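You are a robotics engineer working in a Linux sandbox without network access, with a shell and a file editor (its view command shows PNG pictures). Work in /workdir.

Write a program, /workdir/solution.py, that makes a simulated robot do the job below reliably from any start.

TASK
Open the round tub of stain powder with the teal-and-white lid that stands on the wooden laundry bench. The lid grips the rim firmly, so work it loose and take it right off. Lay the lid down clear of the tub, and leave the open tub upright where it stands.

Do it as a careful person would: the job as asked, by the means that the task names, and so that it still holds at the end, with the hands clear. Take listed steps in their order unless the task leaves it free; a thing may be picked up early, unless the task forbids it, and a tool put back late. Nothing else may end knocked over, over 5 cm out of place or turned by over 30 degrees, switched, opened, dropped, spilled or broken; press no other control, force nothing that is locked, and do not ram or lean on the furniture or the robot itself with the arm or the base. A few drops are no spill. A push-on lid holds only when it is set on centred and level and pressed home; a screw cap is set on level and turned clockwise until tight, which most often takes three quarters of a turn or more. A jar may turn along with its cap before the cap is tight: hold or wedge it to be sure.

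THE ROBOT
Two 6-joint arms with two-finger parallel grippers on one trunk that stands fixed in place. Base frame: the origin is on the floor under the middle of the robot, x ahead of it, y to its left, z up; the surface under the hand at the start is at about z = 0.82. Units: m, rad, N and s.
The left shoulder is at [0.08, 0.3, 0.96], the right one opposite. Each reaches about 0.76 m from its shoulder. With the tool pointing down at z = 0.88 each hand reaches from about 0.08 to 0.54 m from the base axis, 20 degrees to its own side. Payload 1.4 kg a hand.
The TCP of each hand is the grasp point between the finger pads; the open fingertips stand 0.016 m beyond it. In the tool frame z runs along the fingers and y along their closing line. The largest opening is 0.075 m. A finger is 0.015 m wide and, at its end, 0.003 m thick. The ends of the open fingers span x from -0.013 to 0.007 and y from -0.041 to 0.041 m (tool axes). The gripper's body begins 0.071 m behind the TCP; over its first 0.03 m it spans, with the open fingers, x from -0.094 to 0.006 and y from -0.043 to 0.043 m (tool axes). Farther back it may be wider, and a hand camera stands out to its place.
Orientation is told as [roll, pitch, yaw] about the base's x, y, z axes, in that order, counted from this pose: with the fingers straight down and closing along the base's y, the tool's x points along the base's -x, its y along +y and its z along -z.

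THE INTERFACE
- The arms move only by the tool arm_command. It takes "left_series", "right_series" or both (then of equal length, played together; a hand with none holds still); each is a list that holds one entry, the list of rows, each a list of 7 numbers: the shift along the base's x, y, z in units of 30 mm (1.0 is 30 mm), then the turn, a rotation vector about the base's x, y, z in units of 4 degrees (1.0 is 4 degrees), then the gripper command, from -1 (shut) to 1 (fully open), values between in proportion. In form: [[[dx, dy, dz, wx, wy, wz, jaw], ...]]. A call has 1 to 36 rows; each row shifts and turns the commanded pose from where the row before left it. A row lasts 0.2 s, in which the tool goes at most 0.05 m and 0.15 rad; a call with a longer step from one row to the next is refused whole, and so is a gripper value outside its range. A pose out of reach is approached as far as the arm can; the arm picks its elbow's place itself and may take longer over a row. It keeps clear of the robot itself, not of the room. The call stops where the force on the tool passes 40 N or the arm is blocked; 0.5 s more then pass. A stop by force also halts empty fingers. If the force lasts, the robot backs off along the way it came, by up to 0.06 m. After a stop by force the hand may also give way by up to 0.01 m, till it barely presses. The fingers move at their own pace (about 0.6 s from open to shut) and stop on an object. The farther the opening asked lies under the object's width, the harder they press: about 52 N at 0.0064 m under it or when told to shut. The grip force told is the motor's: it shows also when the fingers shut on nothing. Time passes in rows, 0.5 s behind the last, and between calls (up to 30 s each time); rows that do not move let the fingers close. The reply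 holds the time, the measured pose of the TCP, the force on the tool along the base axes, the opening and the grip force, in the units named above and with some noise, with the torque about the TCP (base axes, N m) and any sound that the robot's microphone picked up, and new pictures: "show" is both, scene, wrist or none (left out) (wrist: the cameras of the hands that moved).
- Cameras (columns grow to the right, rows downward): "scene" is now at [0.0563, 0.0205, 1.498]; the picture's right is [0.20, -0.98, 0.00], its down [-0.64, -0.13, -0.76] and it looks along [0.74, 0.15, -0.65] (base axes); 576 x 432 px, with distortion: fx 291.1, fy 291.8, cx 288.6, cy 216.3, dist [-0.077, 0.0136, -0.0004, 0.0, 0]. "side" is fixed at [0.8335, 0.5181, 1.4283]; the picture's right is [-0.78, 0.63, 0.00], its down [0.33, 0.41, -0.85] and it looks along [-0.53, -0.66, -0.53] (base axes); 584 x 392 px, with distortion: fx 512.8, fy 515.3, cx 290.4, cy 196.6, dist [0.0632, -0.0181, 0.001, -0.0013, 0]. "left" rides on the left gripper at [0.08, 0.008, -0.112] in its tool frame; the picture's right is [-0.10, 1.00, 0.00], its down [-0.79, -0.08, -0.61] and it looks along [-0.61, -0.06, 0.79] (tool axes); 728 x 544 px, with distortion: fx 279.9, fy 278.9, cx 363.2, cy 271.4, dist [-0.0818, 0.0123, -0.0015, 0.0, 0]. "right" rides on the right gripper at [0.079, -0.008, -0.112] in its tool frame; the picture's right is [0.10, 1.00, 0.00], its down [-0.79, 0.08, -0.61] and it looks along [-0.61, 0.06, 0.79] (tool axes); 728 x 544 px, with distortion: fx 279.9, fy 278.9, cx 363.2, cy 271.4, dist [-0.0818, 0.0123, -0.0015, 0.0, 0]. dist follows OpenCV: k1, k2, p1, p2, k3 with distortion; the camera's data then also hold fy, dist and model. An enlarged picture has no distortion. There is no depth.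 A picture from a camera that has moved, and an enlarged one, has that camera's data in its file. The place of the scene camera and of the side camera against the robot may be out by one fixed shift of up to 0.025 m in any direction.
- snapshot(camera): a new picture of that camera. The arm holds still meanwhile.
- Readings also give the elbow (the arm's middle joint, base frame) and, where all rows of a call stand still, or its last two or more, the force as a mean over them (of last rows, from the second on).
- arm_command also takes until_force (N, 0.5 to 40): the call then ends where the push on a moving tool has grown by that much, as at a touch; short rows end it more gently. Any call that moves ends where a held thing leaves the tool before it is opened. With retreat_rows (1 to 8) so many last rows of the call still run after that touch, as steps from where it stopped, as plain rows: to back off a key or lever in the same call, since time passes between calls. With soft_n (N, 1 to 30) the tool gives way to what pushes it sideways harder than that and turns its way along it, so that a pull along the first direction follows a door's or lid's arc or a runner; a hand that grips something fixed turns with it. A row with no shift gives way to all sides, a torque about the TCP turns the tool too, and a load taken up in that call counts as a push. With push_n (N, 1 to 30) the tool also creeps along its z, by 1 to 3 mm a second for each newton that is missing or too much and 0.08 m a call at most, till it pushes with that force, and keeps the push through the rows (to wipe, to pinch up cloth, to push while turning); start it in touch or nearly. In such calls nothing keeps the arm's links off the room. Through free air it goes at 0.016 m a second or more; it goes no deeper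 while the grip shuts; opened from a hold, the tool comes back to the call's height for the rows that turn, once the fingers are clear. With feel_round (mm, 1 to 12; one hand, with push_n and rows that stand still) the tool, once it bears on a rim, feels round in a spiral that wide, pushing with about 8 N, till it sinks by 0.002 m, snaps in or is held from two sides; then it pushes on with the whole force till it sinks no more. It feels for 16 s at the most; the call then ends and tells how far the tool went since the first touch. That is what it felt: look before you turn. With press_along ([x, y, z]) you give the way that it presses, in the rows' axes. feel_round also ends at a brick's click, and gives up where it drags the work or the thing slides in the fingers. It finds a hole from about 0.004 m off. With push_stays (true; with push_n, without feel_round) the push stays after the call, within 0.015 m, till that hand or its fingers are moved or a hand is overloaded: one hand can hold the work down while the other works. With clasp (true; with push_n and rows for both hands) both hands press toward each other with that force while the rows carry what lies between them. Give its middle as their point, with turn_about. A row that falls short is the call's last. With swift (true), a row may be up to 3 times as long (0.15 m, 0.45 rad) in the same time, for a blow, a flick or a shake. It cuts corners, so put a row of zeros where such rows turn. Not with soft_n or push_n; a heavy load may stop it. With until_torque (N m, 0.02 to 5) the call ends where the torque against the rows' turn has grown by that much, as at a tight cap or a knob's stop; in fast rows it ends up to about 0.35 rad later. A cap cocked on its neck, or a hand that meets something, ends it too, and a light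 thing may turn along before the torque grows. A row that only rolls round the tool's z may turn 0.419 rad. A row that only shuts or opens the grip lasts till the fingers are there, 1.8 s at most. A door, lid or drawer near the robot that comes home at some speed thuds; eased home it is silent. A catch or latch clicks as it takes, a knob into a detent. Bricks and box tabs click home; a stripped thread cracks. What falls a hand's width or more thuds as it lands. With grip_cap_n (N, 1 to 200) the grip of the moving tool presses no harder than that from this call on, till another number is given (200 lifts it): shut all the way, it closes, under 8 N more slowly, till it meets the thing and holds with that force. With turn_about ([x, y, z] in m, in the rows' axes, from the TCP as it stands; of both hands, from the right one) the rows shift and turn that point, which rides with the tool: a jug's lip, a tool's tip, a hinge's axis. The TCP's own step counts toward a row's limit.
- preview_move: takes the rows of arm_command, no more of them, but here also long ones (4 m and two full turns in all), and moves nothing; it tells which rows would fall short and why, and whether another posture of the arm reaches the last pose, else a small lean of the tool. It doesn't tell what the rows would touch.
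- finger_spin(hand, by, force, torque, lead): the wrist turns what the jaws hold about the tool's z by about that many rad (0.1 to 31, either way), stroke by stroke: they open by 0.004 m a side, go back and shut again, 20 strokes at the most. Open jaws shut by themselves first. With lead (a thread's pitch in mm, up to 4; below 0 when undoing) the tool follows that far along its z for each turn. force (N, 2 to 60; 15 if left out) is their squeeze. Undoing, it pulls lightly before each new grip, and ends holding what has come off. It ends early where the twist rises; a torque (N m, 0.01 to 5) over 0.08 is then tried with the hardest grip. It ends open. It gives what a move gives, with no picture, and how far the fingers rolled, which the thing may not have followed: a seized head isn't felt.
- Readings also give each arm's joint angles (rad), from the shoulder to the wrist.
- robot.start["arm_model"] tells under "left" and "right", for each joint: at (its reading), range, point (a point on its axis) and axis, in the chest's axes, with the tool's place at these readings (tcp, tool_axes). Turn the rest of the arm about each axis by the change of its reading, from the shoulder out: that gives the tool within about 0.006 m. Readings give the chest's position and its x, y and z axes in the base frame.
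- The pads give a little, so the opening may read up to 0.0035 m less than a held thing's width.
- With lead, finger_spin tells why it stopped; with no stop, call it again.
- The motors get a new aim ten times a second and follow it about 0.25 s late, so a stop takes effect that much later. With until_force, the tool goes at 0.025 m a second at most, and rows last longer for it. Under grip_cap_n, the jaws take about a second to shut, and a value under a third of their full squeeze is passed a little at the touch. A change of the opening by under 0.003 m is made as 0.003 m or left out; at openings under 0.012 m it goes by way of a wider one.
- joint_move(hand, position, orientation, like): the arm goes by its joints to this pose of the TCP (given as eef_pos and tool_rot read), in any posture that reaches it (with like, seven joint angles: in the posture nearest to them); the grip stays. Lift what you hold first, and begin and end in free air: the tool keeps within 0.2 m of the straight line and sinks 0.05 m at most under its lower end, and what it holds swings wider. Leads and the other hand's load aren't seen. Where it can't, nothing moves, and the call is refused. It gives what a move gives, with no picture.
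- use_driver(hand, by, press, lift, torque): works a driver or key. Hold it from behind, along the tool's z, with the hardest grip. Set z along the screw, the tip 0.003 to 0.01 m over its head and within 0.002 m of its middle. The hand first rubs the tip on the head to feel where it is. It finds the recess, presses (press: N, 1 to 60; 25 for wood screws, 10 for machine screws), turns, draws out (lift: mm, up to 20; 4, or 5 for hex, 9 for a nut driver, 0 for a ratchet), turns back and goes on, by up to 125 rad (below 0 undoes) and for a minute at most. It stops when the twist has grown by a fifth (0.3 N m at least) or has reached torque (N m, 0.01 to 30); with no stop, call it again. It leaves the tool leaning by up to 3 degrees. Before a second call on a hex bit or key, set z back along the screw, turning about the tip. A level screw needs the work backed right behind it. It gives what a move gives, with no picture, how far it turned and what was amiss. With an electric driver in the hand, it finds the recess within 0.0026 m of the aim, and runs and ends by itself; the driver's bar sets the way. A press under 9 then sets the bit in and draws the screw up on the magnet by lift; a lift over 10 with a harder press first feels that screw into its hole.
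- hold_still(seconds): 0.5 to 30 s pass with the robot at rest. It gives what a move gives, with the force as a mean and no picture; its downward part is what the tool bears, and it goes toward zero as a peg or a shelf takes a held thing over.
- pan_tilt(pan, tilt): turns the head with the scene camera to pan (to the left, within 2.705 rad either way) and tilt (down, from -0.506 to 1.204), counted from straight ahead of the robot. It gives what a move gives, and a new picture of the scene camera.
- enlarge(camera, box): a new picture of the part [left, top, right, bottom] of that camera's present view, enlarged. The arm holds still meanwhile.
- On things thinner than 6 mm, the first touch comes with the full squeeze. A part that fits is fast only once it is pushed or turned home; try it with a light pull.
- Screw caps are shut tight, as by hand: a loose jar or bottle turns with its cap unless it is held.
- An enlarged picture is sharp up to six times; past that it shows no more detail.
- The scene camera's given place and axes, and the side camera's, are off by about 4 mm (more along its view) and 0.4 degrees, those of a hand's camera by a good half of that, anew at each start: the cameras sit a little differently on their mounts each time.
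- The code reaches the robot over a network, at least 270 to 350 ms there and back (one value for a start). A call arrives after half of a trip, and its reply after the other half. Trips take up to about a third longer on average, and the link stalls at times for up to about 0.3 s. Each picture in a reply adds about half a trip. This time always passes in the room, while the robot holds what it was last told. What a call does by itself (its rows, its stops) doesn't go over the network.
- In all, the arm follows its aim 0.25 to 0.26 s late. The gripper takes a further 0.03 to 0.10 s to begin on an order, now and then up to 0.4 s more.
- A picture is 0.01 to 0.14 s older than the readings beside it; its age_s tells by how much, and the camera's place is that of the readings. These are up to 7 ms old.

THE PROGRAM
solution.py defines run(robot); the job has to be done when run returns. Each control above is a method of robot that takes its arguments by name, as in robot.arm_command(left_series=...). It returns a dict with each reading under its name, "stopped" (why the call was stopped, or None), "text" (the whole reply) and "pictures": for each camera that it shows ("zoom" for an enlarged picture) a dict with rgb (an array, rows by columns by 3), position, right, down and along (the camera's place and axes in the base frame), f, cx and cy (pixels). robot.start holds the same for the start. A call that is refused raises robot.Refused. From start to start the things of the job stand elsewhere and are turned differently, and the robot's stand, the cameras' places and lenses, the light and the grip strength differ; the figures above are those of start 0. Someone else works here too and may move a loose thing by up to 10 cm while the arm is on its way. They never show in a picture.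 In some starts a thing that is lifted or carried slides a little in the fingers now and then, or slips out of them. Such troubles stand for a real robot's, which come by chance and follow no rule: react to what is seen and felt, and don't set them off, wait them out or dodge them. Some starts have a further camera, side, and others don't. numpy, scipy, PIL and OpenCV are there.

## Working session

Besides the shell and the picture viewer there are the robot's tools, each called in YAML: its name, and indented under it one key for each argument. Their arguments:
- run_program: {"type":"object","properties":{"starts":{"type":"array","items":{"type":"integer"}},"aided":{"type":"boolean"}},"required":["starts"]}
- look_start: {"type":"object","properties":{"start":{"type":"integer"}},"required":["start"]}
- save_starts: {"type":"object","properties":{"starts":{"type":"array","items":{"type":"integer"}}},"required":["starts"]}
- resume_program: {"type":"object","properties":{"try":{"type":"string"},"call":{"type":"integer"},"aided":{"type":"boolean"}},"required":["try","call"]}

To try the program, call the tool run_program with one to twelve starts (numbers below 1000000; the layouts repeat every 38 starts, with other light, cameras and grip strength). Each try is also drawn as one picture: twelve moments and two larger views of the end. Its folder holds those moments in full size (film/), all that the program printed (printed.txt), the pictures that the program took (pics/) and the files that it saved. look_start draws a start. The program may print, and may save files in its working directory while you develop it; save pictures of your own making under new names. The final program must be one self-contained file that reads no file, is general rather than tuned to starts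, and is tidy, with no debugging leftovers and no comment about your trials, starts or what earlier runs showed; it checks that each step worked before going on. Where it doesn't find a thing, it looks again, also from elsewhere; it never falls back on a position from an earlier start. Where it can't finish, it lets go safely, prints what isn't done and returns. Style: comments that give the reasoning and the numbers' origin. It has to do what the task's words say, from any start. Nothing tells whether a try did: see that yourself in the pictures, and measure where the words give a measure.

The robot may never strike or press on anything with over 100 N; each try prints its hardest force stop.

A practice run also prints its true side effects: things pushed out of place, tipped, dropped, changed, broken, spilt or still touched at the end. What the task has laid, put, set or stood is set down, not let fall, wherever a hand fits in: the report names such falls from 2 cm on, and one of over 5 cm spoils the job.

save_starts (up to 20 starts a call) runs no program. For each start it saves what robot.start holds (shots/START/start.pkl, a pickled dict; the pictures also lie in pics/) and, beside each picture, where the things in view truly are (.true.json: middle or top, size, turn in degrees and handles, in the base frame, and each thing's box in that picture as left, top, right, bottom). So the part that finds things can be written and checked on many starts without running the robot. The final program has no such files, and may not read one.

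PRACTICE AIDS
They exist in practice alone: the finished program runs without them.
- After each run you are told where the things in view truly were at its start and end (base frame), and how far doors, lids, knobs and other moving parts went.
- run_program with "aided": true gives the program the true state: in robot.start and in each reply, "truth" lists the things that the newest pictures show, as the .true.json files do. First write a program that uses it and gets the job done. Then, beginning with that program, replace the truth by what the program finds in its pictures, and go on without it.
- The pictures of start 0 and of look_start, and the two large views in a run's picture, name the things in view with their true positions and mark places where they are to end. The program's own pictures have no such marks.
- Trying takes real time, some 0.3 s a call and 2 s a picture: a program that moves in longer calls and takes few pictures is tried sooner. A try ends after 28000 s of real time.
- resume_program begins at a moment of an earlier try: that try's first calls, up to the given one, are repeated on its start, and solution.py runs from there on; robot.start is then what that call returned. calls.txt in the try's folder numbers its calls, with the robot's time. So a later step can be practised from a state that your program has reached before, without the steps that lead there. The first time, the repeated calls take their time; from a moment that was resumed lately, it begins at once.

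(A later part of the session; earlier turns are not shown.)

run_program:
  starts: [1023,1024,1025,1026,1027,1028,1029,1030,1031,1032,1033,1034]

```text
start 1023: the program ran to its end; ended at 122 s after 79 calls; force stops 0; side effects: none; picture: runs/045_start1023/film.png
truly, at the start (base frame, m): stain powder tub middle [0.53, -0.075, 0.883], turned -31.0 degrees; lid middle [0.53, -0.075, 0.944], turned -31.0 degrees; plastic hanger middle [0.858, 0.333, 0.823], turned -93.0 degrees; drying rack remote middle [0.779, -0.479, 0.827], turned -89.0 degrees; fan swing button middle [0.759, -0.553, 0.836], slid to -0.0 (shut 0.0, open 0.002)
truly, at the end (base frame, m): stain powder tub middle [0.531, -0.074, 0.883], turned -30.0 degrees; lid middle [0.532, 0.098, 0.825], turned 7.0 degrees; plastic hanger middle [0.858, 0.333, 0.823], turned -93.0 degrees
truly, parts that move: fan swing button slides from 0 (shut) to 2 (open) mm: -0 at the start, -0 to -0 on the way, -0 at the end
Done: the open tub stands upright and its lid lies clear of it.

start 1024: the program ran to its end; ended at 126 s after 78 calls; force stops 0; side effects: none; picture: runs/045_start1024/film.png
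truly, at the start (base frame, m): stain powder tub middle [0.457, 0.089, 0.883], turned 95.0 degrees; lid middle [0.457, 0.089, 0.944], turned 95.0 degrees; plastic hanger middle [0.735, 0.449, 0.823], turned -84.0 degrees; drying rack remote middle [0.785, -0.365, 0.827], turned -80.0 degrees; fan remote middle [0.794, -0.45, 0.827], turned -89.0 degrees; sponge middle [0.745, -0.556, 0.836]
truly, at the end (base frame, m): stain powder tub middle [0.462, 0.082, 0.883], turned 97.0 degrees; lid middle [0.474, -0.088, 0.825], turned 45.0 degrees; plastic hanger middle [0.735, 0.449, 0.823], turned -84.0 degrees
Done: the open tub stands upright and its lid lies clear of it.

start 1025: the program ran to its end; ended at 127 s after 81 calls; force stops 0; side effects: none; picture: runs/045_start1025/film.png
truly, at the start (base frame, m): stain powder tub middle [0.594, -0.015, 0.883], turned 7.0 degrees; lid middle [0.594, -0.015, 0.944], turned 7.0 degrees; rack light button middle [0.768, -0.408, 0.836], slid to -0.0 (shut 0.0, open 0.002); plastic hanger middle [0.831, 0.403, 0.823], turned -89.0 degrees; rack down button middle [0.793, -0.406, 0.836], slid to -0.0 (shut 0.0, open 0.002); drying rack remote middle [0.81, -0.413, 0.827], turned -85.0 degrees; fan swing button middle [0.796, -0.489, 0.836], slid to -0.0 (shut 0.0, open 0.002)
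truly, at the end (base frame, m): stain powder tub middle [0.593, -0.015, 0.883], turned 5.0 degrees; lid middle [0.579, -0.199, 0.825], turned -31.0 degrees; rack down button middle [0.793, -0.406, 0.836], slid to -0.0 (shut 0.0, open 0.002); drying rack remote middle [0.81, -0.413, 0.827], turned -85.0 degrees; rack stop button middle [0.818, -0.404, 0.836], slid to -0.0 (shut 0.0, open 0.002); rack up button middle [0.843, -0.402, 0.836], slid to -0.0 (shut 0.0, open 0.002); fan remote middle [0.812, -0.498, 0.827], turned -94.0 degrees; fan speed button middle [0.821, -0.49, 0.836], slid to -0.0 (shut 0.0, open 0.002); sponge middle [0.754, -0.599, 0.836]; plastic hanger middle [0.831, 0.403, 0.823], turned -89.0 degrees
truly, parts that move: rack light button slides from 0 (shut) to 2 (open) mm: -0 at the start, -0 to -0 on the way, -0 at the end; rack down button slides from 0 (shut) to 2 (open) mm: -0 at the start, -0 to -0 on the way, -0 at the end; fan swing button slides from 0 (shut) to 2 (open) mm: -0 at the start, -0 to -0 on the way, -0 at the end; rack stop button slides from 0 (shut) to 2 (open) mm: -0 at the start, -0 to -0 on the way, -0 at the end; rack up button slides from 0 (shut) to 2 (open) mm: -0 at the start, -0 to -0 on the way, -0 at the end; fan speed button slides from 0 (shut) to 2 (open) mm: -0 at the start, -0 to -0 on the way, -0 at the end
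Done: the open tub stands upright and its lid lies clear of it.

start 1026: the program ran to its end; ended at 127 s after 78 calls; force stops 0; side effects: none; picture: runs/045_start1026/film.png
truly, at the start (base frame, m): stain powder tub middle [0.527, 0.076, 0.883], turned -170.0 degrees; lid middle [0.527, 0.076, 0.944], turned -170.0 degrees; rack light button middle [0.691, -0.372, 0.836], slid to -0.0 (shut 0.0, open 0.002); rack down button middle [0.716, -0.37, 0.836], slid to -0.0 (shut 0.0, open 0.002); drying rack remote middle [0.732, -0.377, 0.827], turned -85.0 degrees; plastic hanger middle [0.762, 0.438, 0.823], turned -89.0 degrees; rack stop button middle [0.741, -0.368, 0.836], slid to -0.0 (shut 0.0, open 0.002); fan swing button middle [0.718, -0.453, 0.836], slid to -0.0 (shut 0.0, open 0.002); fan remote middle [0.733, -0.462, 0.827], turned -94.0 degrees; rack up button middle [0.766, -0.366, 0.836], slid to -0.0 (shut 0.0, open 0.002); fan speed button middle [0.743, -0.455, 0.836], slid to -0.0 (shut 0.0, open 0.002); sponge middle [0.674, -0.562, 0.836]; fan remote power button middle [0.768, -0.456, 0.836], slid to -0.0 (shut 0.0, open 0.002)
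truly, at the end (base frame, m): stain powder tub middle [0.53, 0.078, 0.883], turned -168.0 degrees; lid middle [0.531, -0.09, 0.825], turned 147.0 degrees; rack light button middle [0.691, -0.372, 0.836], slid to -0.0 (shut 0.0, open 0.002); rack down button middle [0.716, -0.37, 0.836], slid to -0.0 (shut 0.0, open 0.002); drying rack remote middle [0.732, -0.377, 0.827], turned -85.0 degrees; rack stop button middle [0.741, -0.368, 0.836], slid to -0.0 (shut 0.0, open 0.002); rack up button middle [0.766, -0.366, 0.836], slid to -0.0 (shut 0.0, open 0.002); fan swing button middle [0.718, -0.453, 0.836], slid to -0.0 (shut 0.0, open 0.002); fan remote middle [0.733, -0.462, 0.827], turned -94.0 degrees; fan speed button middle [0.743, -0.455, 0.836], slid to -0.0 (shut 0.0, open 0.002); plastic hanger middle [0.762, 0.438, 0.823], turned -89.0 degrees; fan remote power button middle [0.768, -0.456, 0.836], slid to -0.0 (shut 0.0, open 0.002); sponge middle [0.674, -0.562, 0.836]
truly, parts that move: rack light button slides from 0 (shut) to 2 (open) mm: -0 at the start, -0 to -0 on the way, -0 at the end; rack down button slides from 0 (shut) to 2 (open) mm: -0 at the start, -0 to -0 on the way, -0 at the end; rack stop button slides from 0 (shut) to 2 (open) mm: -0 at the start, -0 to -0 on the way, -0 at the end; fan swing button slides from 0 (shut) to 2 (open) mm: -0 at the start, -0 to -0 on the way, -0 at the end; rack up button slides from 0 (shut) to 2 (open) mm: -0 at the start, -0 to -0 on the way, -0 at the end; fan speed button slides from 0 (shut) to 2 (open) mm: -0 at the start, -0 to -0 on the way, -0 at the end; fan remote power button slides from 0 (shut) to 2 (open) mm: -0 at the start, -0 to -0 on the way, -0 at the end
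Done: the open tub stands upright and its lid lies clear of it.

start 1027: the program ran to its end; ended at 135 s after 85 calls; force stops 0; side effects: none; picture: runs/045_start1027/film.png
truly, at the start (base frame, m): stain powder tub middle [0.517, 0.034, 0.883], turned 75.0 degrees; lid middle [0.517, 0.034, 0.944], turned 75.0 degrees; rack light button middle [0.762, -0.343, 0.836], slid to -0.0 (shut 0.0, open 0.002); plastic hanger middle [0.773, 0.47, 0.823], turned -85.0 degrees; rack down button middle [0.786, -0.34, 0.836], slid to -0.0 (shut 0.0, open 0.002); drying rack remote middle [0.803, -0.345, 0.827], turned -81.0 degrees; fan swing button middle [0.795, -0.422, 0.836], slid to -0.0 (shut 0.0, open 0.002); rack stop button middle [0.811, -0.336, 0.836], slid to -0.0 (shut 0.0, open 0.002); sponge middle [0.759, -0.534, 0.836]; fan remote middle [0.811, -0.43, 0.827], turned -90.0 degrees; fan speed button middle [0.82, -0.422, 0.836], slid to -0.0 (shut 0.0, open 0.002); rack up button middle [0.836, -0.332, 0.836], slid to -0.0 (shut 0.0, open 0.002)
truly, at the end (base frame, m): stain powder tub middle [0.517, 0.032, 0.883], turned 76.0 degrees; lid middle [0.523, -0.133, 0.825], turned 38.0 degrees; rack light button middle [0.762, -0.343, 0.836], slid to -0.0 (shut 0.0, open 0.002); rack down button middle [0.786, -0.34, 0.836], slid to -0.0 (shut 0.0, open 0.002); drying rack remote middle [0.803, -0.345, 0.827], turned -81.0 degrees; rack stop button middle [0.811, -0.336, 0.836], slid to -0.0 (shut 0.0, open 0.002); fan swing button middle [0.795, -0.422, 0.836], slid to -0.0 (shut 0.0, open 0.002); rack up button middle [0.836, -0.332, 0.836], slid to -0.0 (shut 0.0, open 0.002)
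truly, parts that move: rack light button slides from 0 (shut) to 2 (open) mm: -0 at the start, -0 to -0 on the way, -0 at the end; rack down button slides from 0 (shut) to 2 (open) mm: -0 at the start, -0 to -0 on the way, -0 at the end; fan swing button slides from 0 (shut) to 2 (open) mm: -0 at the start, -0 to -0 on the way, -0 at the end; rack stop button slides from 0 (shut) to 2 (open) mm: -0 at the start, -0 to -0 on the way, -0 at the end; fan speed button slides from 0 (shut) to 2 (open) mm: -0 at the start, -0 to -0 on the way, -0 at the end; rack up button slides from 0 (shut) to 2 (open) mm: -0 at the start, -0 to -0 on the way, -0 at the end; fan remote power button slides from 0 (shut) to 2 (open) mm: -0 at the start, -0 to -0 on the way, -0 at the end
Done: the open tub stands upright and its lid lies clear of it.

start 1028: the program ran to its end; ended at 130 s after 78 calls; force stops 0; side effects: none; picture: runs/045_start1028/film.png
truly, at the start (base frame, m): stain powder tub middle [0.542, -0.013, 0.883], turned 103.0 degrees; lid middle [0.542, -0.013, 0.944], turned 103.0 degrees; rack light button middle [0.746, -0.3, 0.836], slid to -0.0 (shut 0.0, open 0.002); plastic hanger middle [0.743, 0.513, 0.823], turned -84.0 degrees; rack down button middle [0.771, -0.296, 0.836], slid to -0.0 (shut 0.0, open 0.002); fan swing button middle [0.781, -0.378, 0.836], slid to -0.0 (shut 0.0, open 0.002); drying rack remote middle [0.788, -0.301, 0.827], turned -80.0 degrees; rack stop button middle [0.796, -0.292, 0.836], slid to -0.0 (shut 0.0, open 0.002); sponge middle [0.747, -0.491, 0.836]; fan remote middle [0.797, -0.386, 0.827], turned -89.0 degrees; fan speed button middle [0.806, -0.378, 0.836], slid to -0.0 (shut 0.0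, open 0.002); rack up button middle [0.82, -0.287, 0.836], slid to -0.0 (shut 0.0, open 0.002)
truly, at the end (base frame, m): stain powder tub middle [0.543, -0.013, 0.883], turned 105.0 degrees; lid middle [0.541, 0.155, 0.825], turned 140.0 degrees; plastic hanger middle [0.743, 0.513, 0.823], turned -84.0 degrees; rack light button middle [0.746, -0.3, 0.836], slid to -0.0 (shut 0.0, open 0.002); rack down button middle [0.771, -0.296, 0.836], slid to -0.0 (shut 0.0, open 0.002); drying rack remote middle [0.788, -0.301, 0.827], turned -80.0 degrees; rack stop button middle [0.796, -0.292, 0.836], slid to -0.0 (shut 0.0, open 0.002)
truly, parts that move: rack light button slides from 0 (shut) to 2 (open) mm: -0 at the start, -0 to -0 on the way, -0 at the end; rack down button slides from 0 (shut) to 2 (open) mm: -0 at the start, -0 to -0 on the way, -0 at the end; fan swing button slides from 0 (shut) to 2 (open) mm: -0 at the start, -0 to -0 on the way, -0 at the end; rack stop button slides from 0 (shut) to 2 (open) mm: -0 at the start, -0 to -0 on the way, -0 at the end; fan speed button slides from 0 (shut) to 2 (open) mm: -0 at the start, -0 to -0 on the way, -0 at the end; rack up button slides from 0 (shut) to 2 (open) mm: -0 at the start, -0 to -0 on the way, -0 at the end
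Done: the open tub stands upright and its lid lies clear of it.

start 1029: the program ran to its end; ended at 128 s after 81 calls; force stops 0; side effects: none; picture: runs/045_start1029/film.png
truly, at the start (base frame, m): stain powder tub middle [0.556, -0.006, 0.883], turned -131.0 degrees; lid middle [0.556, -0.006, 0.944], turned -131.0 degrees; rack light button middle [0.756, -0.352, 0.836], slid to -0.0 (shut 0.0, open 0.002); plastic hanger middle [0.793, 0.461, 0.823], turned -87.0 degrees; drying rack remote middle [0.797, -0.355, 0.827], turned -83.0 degrees; sponge middle [0.747, -0.542, 0.836]; fan remote middle [0.802, -0.439, 0.827], turned -92.0 degrees; fan speed button middle [0.811, -0.432, 0.836], slid to -0.0 (shut 0.0, open 0.002)
truly, at the end (base frame, m): stain powder tub middle [0.556, -0.009, 0.883], turned -130.0 degrees; lid middle [0.558, -0.178, 0.825], turned -168.0 degrees; rack light button middle [0.756, -0.352, 0.836], slid to -0.0 (shut 0.0, open 0.002); rack down button middle [0.781, -0.349, 0.836], slid to -0.0 (shut 0.0, open 0.002); drying rack remote middle [0.797, -0.355, 0.827], turned -83.0 degrees; fan swing button middle [0.786, -0.431, 0.836], slid to -0.0 (shut 0.0, open 0.002); rack stop button middle [0.805, -0.346, 0.836], slid to -0.0 (shut 0.0, open 0.002); sponge middle [0.747, -0.542, 0.836]; fan remote middle [0.802, -0.439, 0.827], turned -92.0 degrees; fan speed button middle [0.811, -0.432, 0.836], slid to -0.0 (shut 0.0, open 0.002)
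truly, parts that move: rack light button slides from 0 (shut) to 2 (open) mm: -0 at the start, -0 to -0 on the way, -0 at the end; fan speed button slides from 0 (shut) to 2 (open) mm: -0 at the start, -0 to -0 on the way, -0 at the end; fan swing button slides from 0 (shut) to 2 (open) mm: -0 at the start, -0 to -0 on the way, -0 at the end; rack down button slides from 0 (shut) to 2 (open) mm: -0 at the start, -0 to -0 on the way, -0 at the end; rack stop button slides from 0 (shut) to 2 (open) mm: -0 at the start, -0 to -0 on the way, -0 at the end
Done: the open tub stands upright and its lid lies clear of it.

start 1030: the program ran to its end; ended at 138 s after 86 calls; force stops 0; side effects: none; picture: runs/045_start1030/film.png
truly, at the start (base frame, m): stain powder tub middle [0.584, -0.132, 0.883], turned -111.0 degrees; lid middle [0.584, -0.132, 0.944], turned -111.0 degrees; rack light button middle [0.674, -0.415, 0.836], slid to -0.0 (shut 0.0, open 0.002); rack down button middle [0.699, -0.415, 0.836], slid to -0.0 (shut 0.0, open 0.002); drying rack remote middle [0.715, -0.424, 0.827], turned -91.0 degrees; rack stop button middle [0.724, -0.416, 0.836], slid to -0.0 (shut 0.0, open 0.002); rack up button middle [0.749, -0.416, 0.836], slid to -0.0 (shut 0.0, open 0.002); fan remote middle [0.707, -0.508, 0.827], turned -100.0 degrees; sponge middle [0.638, -0.602, 0.836]; plastic hanger middle [0.827, 0.384, 0.823], turned -95.0 degrees
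truly, at the end (base frame, m): stain powder tub middle [0.587, -0.136, 0.883], turned -108.0 degrees; lid middle [0.552, -0.3, 0.825], turned -123.0 degrees; rack light button middle [0.674, -0.415, 0.836], slid to -0.0 (shut 0.0, open 0.002); sponge middle [0.638, -0.602, 0.836]; rack down button middle [0.699, -0.415, 0.836], slid to -0.0 (shut 0.0, open 0.002); drying rack remote middle [0.715, -0.424, 0.827], turned -91.0 degrees; fan remote middle [0.707, -0.508, 0.827], turned -100.0 degrees; fan speed button middle [0.718, -0.502, 0.836], slid to -0.0 (shut 0.0, open 0.002); rack stop button middle [0.724, -0.416, 0.836], slid to -0.0 (shut 0.0, open 0.002); rack up button middle [0.749, -0.416, 0.836], slid to -0.0 (shut 0.0, open 0.002); fan remote power button middle [0.742, -0.507, 0.836], slid to -0.0 (shut 0.0, open 0.002); peg jaw middle [0.758, -0.621, 0.825], turned to -0.0 degrees (shut 0.0, open 16.0); clothes peg middle [0.751, -0.626, 0.825], turned -20.0 degrees
truly, parts that move: rack light button slides from 0 (shut) to 2 (open) mm: -0 at the start, -0 to -0 on the way, -0 at the end; rack down button slides from 0 (shut) to 2 (open) mm: -0 at the start, -0 to -0 on the way, -0 at the end; rack stop button slides from 0 (shut) to 2 (open) mm: -0 at the start, -0 to -0 on the way, -0 at the end; rack up button slides from 0 (shut) to 2 (open) mm: -0 at the start, -0 to -0 on the way, -0 at the end; peg jaw turns from 0 (shut) to 16 (open) degrees: -0 at the start, -0 to -0 on the way, -0 at the end; peg jaw turns from 0 (shut) to 16 (open) degrees: -0 at the start, -0 to -0 on the way, -0 at the end; peg jaw turns from 0 (shut) to 16 (open) degrees: -0 at the start, -0 to -0 on the way, -0 at the end; fan speed button slides from 0 (shut) to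 2 (open) mm: -0 at the start, -0 to -0 on the way, -0 at the end
Done: the open tub stands upright and its lid lies clear of it.

start 1031: the program ran to its end; ended at 128 s after 83 calls; force stops 0; side effects: none; picture: runs/045_start1031/film.png
truly, at the start (base frame, m): stain powder tub middle [0.462, 0.08, 0.883], turned 26.0 degrees; lid middle [0.462, 0.08, 0.944], turned 26.0 degrees; rack light button middle [0.709, -0.276, 0.836], slid to -0.0 (shut 0.0, open 0.002); rack down button middle [0.734, -0.271, 0.836], slid to -0.0 (shut 0.0, open 0.002); plastic hanger middle [0.701, 0.538, 0.823], turned -84.0 degrees; fan swing button middle [0.744, -0.353, 0.836], slid to -0.0 (shut 0.0, open 0.002); sponge middle [0.711, -0.467, 0.836]; drying rack remote middle [0.751, -0.276, 0.827], turned -80.0 degrees; rack stop button middle [0.758, -0.267, 0.836], slid to -0.0 (shut 0.0, open 0.002); fan remote middle [0.76, -0.361, 0.827], turned -89.0 degrees; fan speed button middle [0.769, -0.353, 0.836], slid to -0.0 (shut 0.0, open 0.002); rack up button middle [0.783, -0.263, 0.836], slid to -0.0 (shut 0.0, open 0.002)
truly, at the end (base frame, m): stain powder tub middle [0.466, 0.081, 0.883], turned 28.0 degrees; lid middle [0.468, -0.09, 0.825], turned -15.0 degrees; rack light button middle [0.709, -0.276, 0.836], slid to -0.0 (shut 0.0, open 0.002); rack down button middle [0.734, -0.271, 0.836], slid to -0.0 (shut 0.0, open 0.002); plastic hanger middle [0.701, 0.538, 0.823], turned -84.0 degrees; drying rack remote middle [0.751, -0.276, 0.827], turned -80.0 degrees; rack stop button middle [0.758, -0.267, 0.836], slid to -0.0 (shut 0.0, open 0.002); fan swing button middle [0.744, -0.353, 0.836], slid to -0.0 (shut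 0.0, open 0.002)
truly, parts that move: rack light button slides from 0 (shut) to 2 (open) mm: -0 at the start, -0 to -0 on the way, -0 at the end; rack down button slides from 0 (shut) to 2 (open) mm: -0 at the start, -0 to -0 on the way, -0 at the end; fan swing button slides from 0 (shut) to 2 (open) mm: -0 at the start, -0 to -0 on the way, -0 at the end; rack stop button slides from 0 (shut) to 2 (open) mm: -0 at the start, -0 to -0 on the way, -0 at the end; fan speed button slides from 0 (shut) to 2 (open) mm: -0 at the start, -0 to -0 on the way, -0 at the end; rack up button slides from 0 (shut) to 2 (open) mm: -0 at the start, -0 to -0 on the way, -0 at the end
Done: the open tub stands upright and its lid lies clear of it.

start 1032: the program ran to its end; ended at 131 s after 80 calls; force stops 0; side effects: none; picture: runs/045_start1032/film.png
truly, at the start (base frame, m): stain powder tub middle [0.61, -0.122, 0.883], turned 72.0 degrees; lid middle [0.61, -0.122, 0.944], turned 72.0 degrees; rack light button middle [0.723, -0.436, 0.836], slid to -0.0 (shut 0.0, open 0.002); drying rack remote middle [0.764, -0.445, 0.827], turned -90.0 degrees; fan swing button middle [0.743, -0.519, 0.836], slid to -0.0 (shut 0.0, open 0.002); plastic hanger middle [0.861, 0.365, 0.823], turned -94.0 degrees; fan remote middle [0.757, -0.529, 0.827], turned -99.0 degrees; fan speed button middle [0.767, -0.523, 0.836], slid to -0.0 (shut 0.0, open 0.002); sponge middle [0.69, -0.625, 0.836]
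truly, at the end (base frame, m): stain powder tub middle [0.615, -0.119, 0.883], turned 72.0 degrees; lid middle [0.623, -0.285, 0.825], turned 38.0 degrees; rack light button middle [0.723, -0.436, 0.836], slid to -0.0 (shut 0.0, open 0.002); rack down button middle [0.748, -0.437, 0.836], slid to -0.0 (shut 0.0, open 0.002); drying rack remote middle [0.764, -0.445, 0.827], turned -90.0 degrees; rack stop button middle [0.773, -0.437, 0.836], slid to -0.0 (shut 0.0, open 0.002); fan remote middle [0.757, -0.529, 0.827], turned -99.0 degrees; sponge middle [0.69, -0.625, 0.836]; rack up button middle [0.798, -0.437, 0.836], slid to -0.0 (shut 0.0, open 0.002); sock middle [0.901, -0.337, 0.825], its own corners (two of the hem, then the upper outer ends) [[0.768, -0.197, 0.829], [0.831, -0.394, 0.822], [1.075, -0.435, 0.823], [1.081, -0.355, 0.825]], the middle of its top edge [0.855, -0.313, 0.822], 100% lying open
truly, parts that move: rack light button slides from 0 (shut) to 2 (open) mm: -0 at the start, -0 to -0 on the way, -0 at the end; fan swing button slides from 0 (shut) to 2 (open) mm: -0 at the start, -0 to -0 on the way, -0 at the end; fan speed button slides from 0 (shut) to 2 (open) mm: -0 at the start, -0 to -0 on the way, -0 at the end; fan remote power button slides from 0 (shut) to 2 (open) mm: -0 at the start, -0 to -0 on the way, -0 at the end; rack down button slides from 0 (shut) to 2 (open) mm: -0 at the start, -0 to -0 on the way, -0 at the end; rack stop button slides from 0 (shut) to 2 (open) mm: -0 at the start, -0 to -0 on the way, -0 at the end; rack up button slides from 0 (shut) to 2 (open) mm: -0 at the start, -0 to -0 on the way, -0 at the end
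Done: the open tub stands upright and its lid lies clear of it.

start 1033: the program ran to its end; ended at 135 s after 86 calls; force stops 0; side effects: none; picture: runs/045_start1033/film.png
truly, at the start (base frame, m): stain powder tub middle [0.61, 0.164, 0.883], turned -107.0 degrees; lid middle [0.61, 0.164, 0.944], turned -107.0 degrees; plastic hanger middle [0.773, 0.473, 0.823], turned -85.0 degrees; rack light button middle [0.77, -0.341, 0.836], slid to -0.0 (shut 0.0, open 0.002); rack down button middle [0.795, -0.337, 0.836], slid to -0.0 (shut 0.0, open 0.002); drying rack remote middle [0.812, -0.342, 0.827], turned -81.0 degrees; rack stop button middle [0.819, -0.333, 0.836], slid to -0.0 (shut 0.0, open 0.002); fan swing button middle [0.804, -0.419, 0.836], slid to -0.0 (shut 0.0, open 0.002); sponge middle [0.769, -0.532, 0.836]; fan remote middle [0.82, -0.427, 0.827], turned -90.0 degrees
truly, at the end (base frame, m): stain powder tub middle [0.619, 0.166, 0.883], turned -115.0 degrees; lid middle [0.6, 0.338, 0.825], turned -99.0 degrees; plastic hanger middle [0.773, 0.473, 0.823], turned -85.0 degrees; hand towel middle [0.901, 0.106, 0.823], its own corners [[0.678, 0.237, 0.824], [0.714, -0.062, 0.823], [1.115, -0.019, 0.824], [1.079, 0.28, 0.824]], 100% lying open; rack light button middle [0.77, -0.341, 0.836], slid to -0.0 (shut 0.0, open 0.002)
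truly, parts that move: rack light button slides from 0 (shut) to 2 (open) mm: -0 at the start, -0 to -0 on the way, -0 at the end; rack down button slides from 0 (shut) to 2 (open) mm: -0 at the start, -0 to -0 on the way, -0 at the end; rack stop button slides from 0 (shut) to 2 (open) mm: -0 at the start, -0 to -0 on the way, -0 at the end; fan swing button slides from 0 (shut) to 2 (open) mm: -0 at the start, -0 to -0 on the way, -0 at the end
Done: the open tub stands upright and its lid lies clear of it.

start 1034: the program ran to its end; ended at 120 s after 79 calls; force stops 0; side effects: none; picture: runs/045_start1034/film.png
truly, at the start (base frame, m): stain powder tub middle [0.546, -0.09, 0.883], turned -110.0 degrees; lid middle [0.546, -0.09, 0.944], turned -110.0 degrees; plastic hanger middle [0.846, 0.388, 0.823], turned -91.0 degrees; drying rack remote middle [0.792, -0.426, 0.827], turned -87.0 degrees; fan remote middle [0.79, -0.511, 0.827], turned -96.0 degrees
truly, at the end (base frame, m): stain powder tub middle [0.544, -0.094, 0.883], turned -107.0 degrees; lid middle [0.549, 0.068, 0.825], turned -58.0 degrees; plastic hanger middle [0.846, 0.388, 0.823], turned -91.0 degrees
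Done: the open tub stands upright and its lid lies clear of it.
```

View /workdir/runs/045_start1033/film.png

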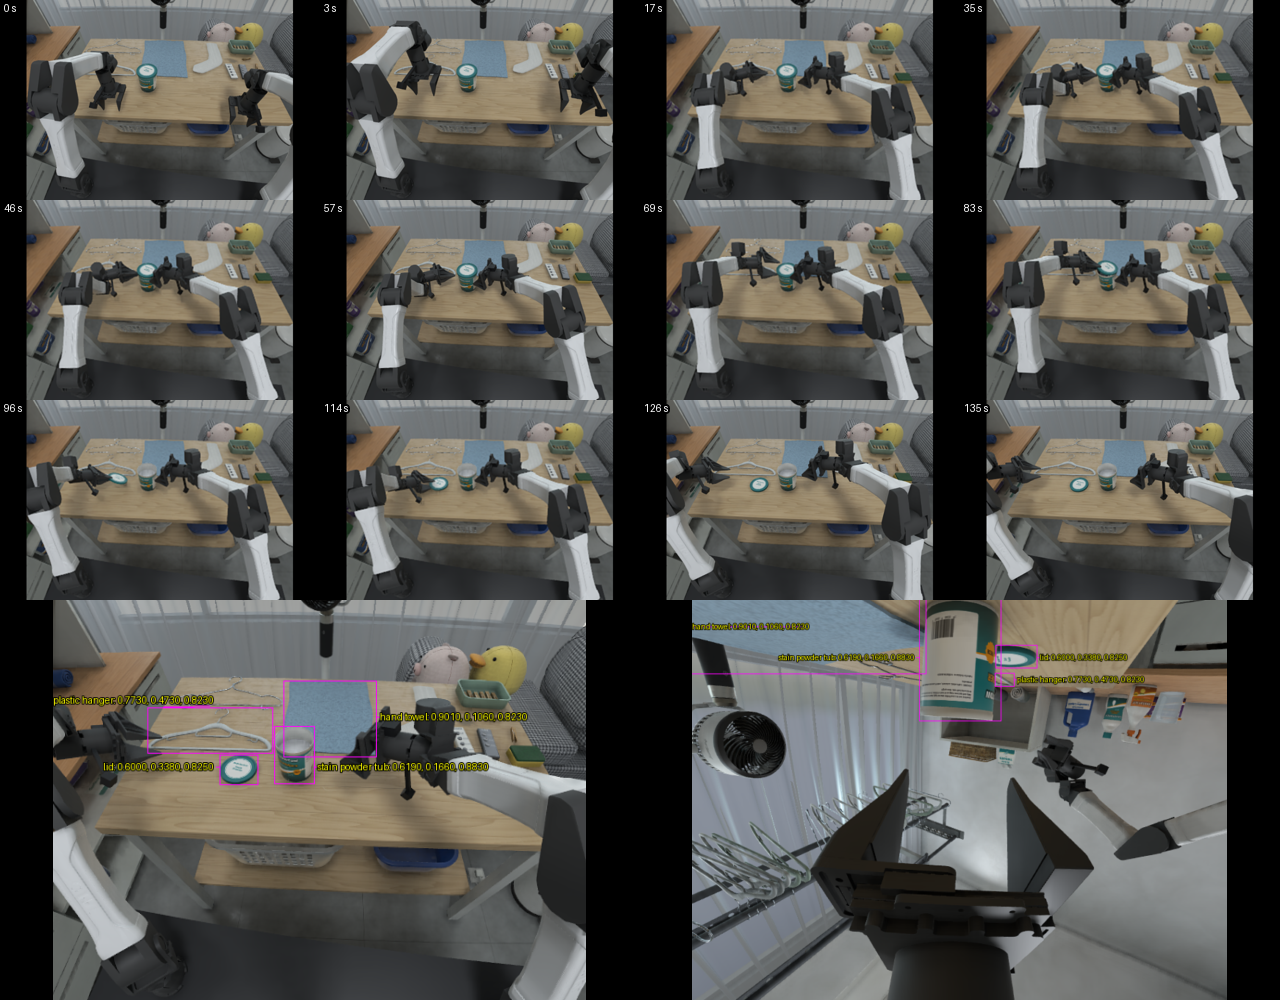

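View /workdir/runs/045_start1024/film.png

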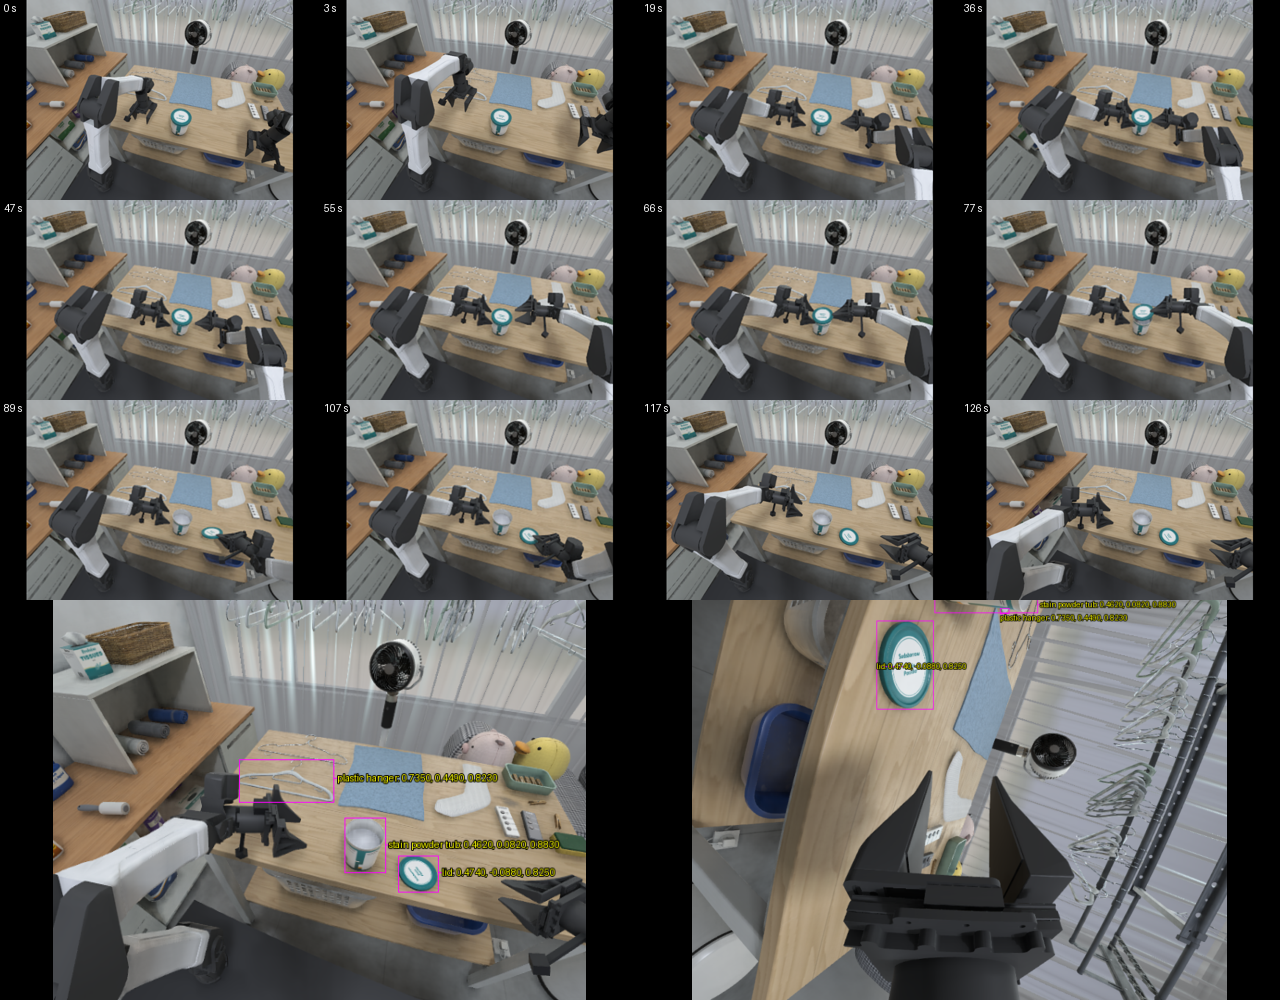

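```bash
cd /workdir && cmp solution.py solution_final_a.py && echo same && grep -n "open(\|pickle\|truth\|imwrite\|print(" solution.py
```

```text
same
1016:                print("Done: the open tub stands upright and its lid lies clear of it.")
1019:            print(f"A step did not work: {trouble}.")
1023:        print(f"The hands could not be taken clear: {trouble}.")
1024:    print("Not done: the lid has not been laid down clear of the open, upright tub.")
```

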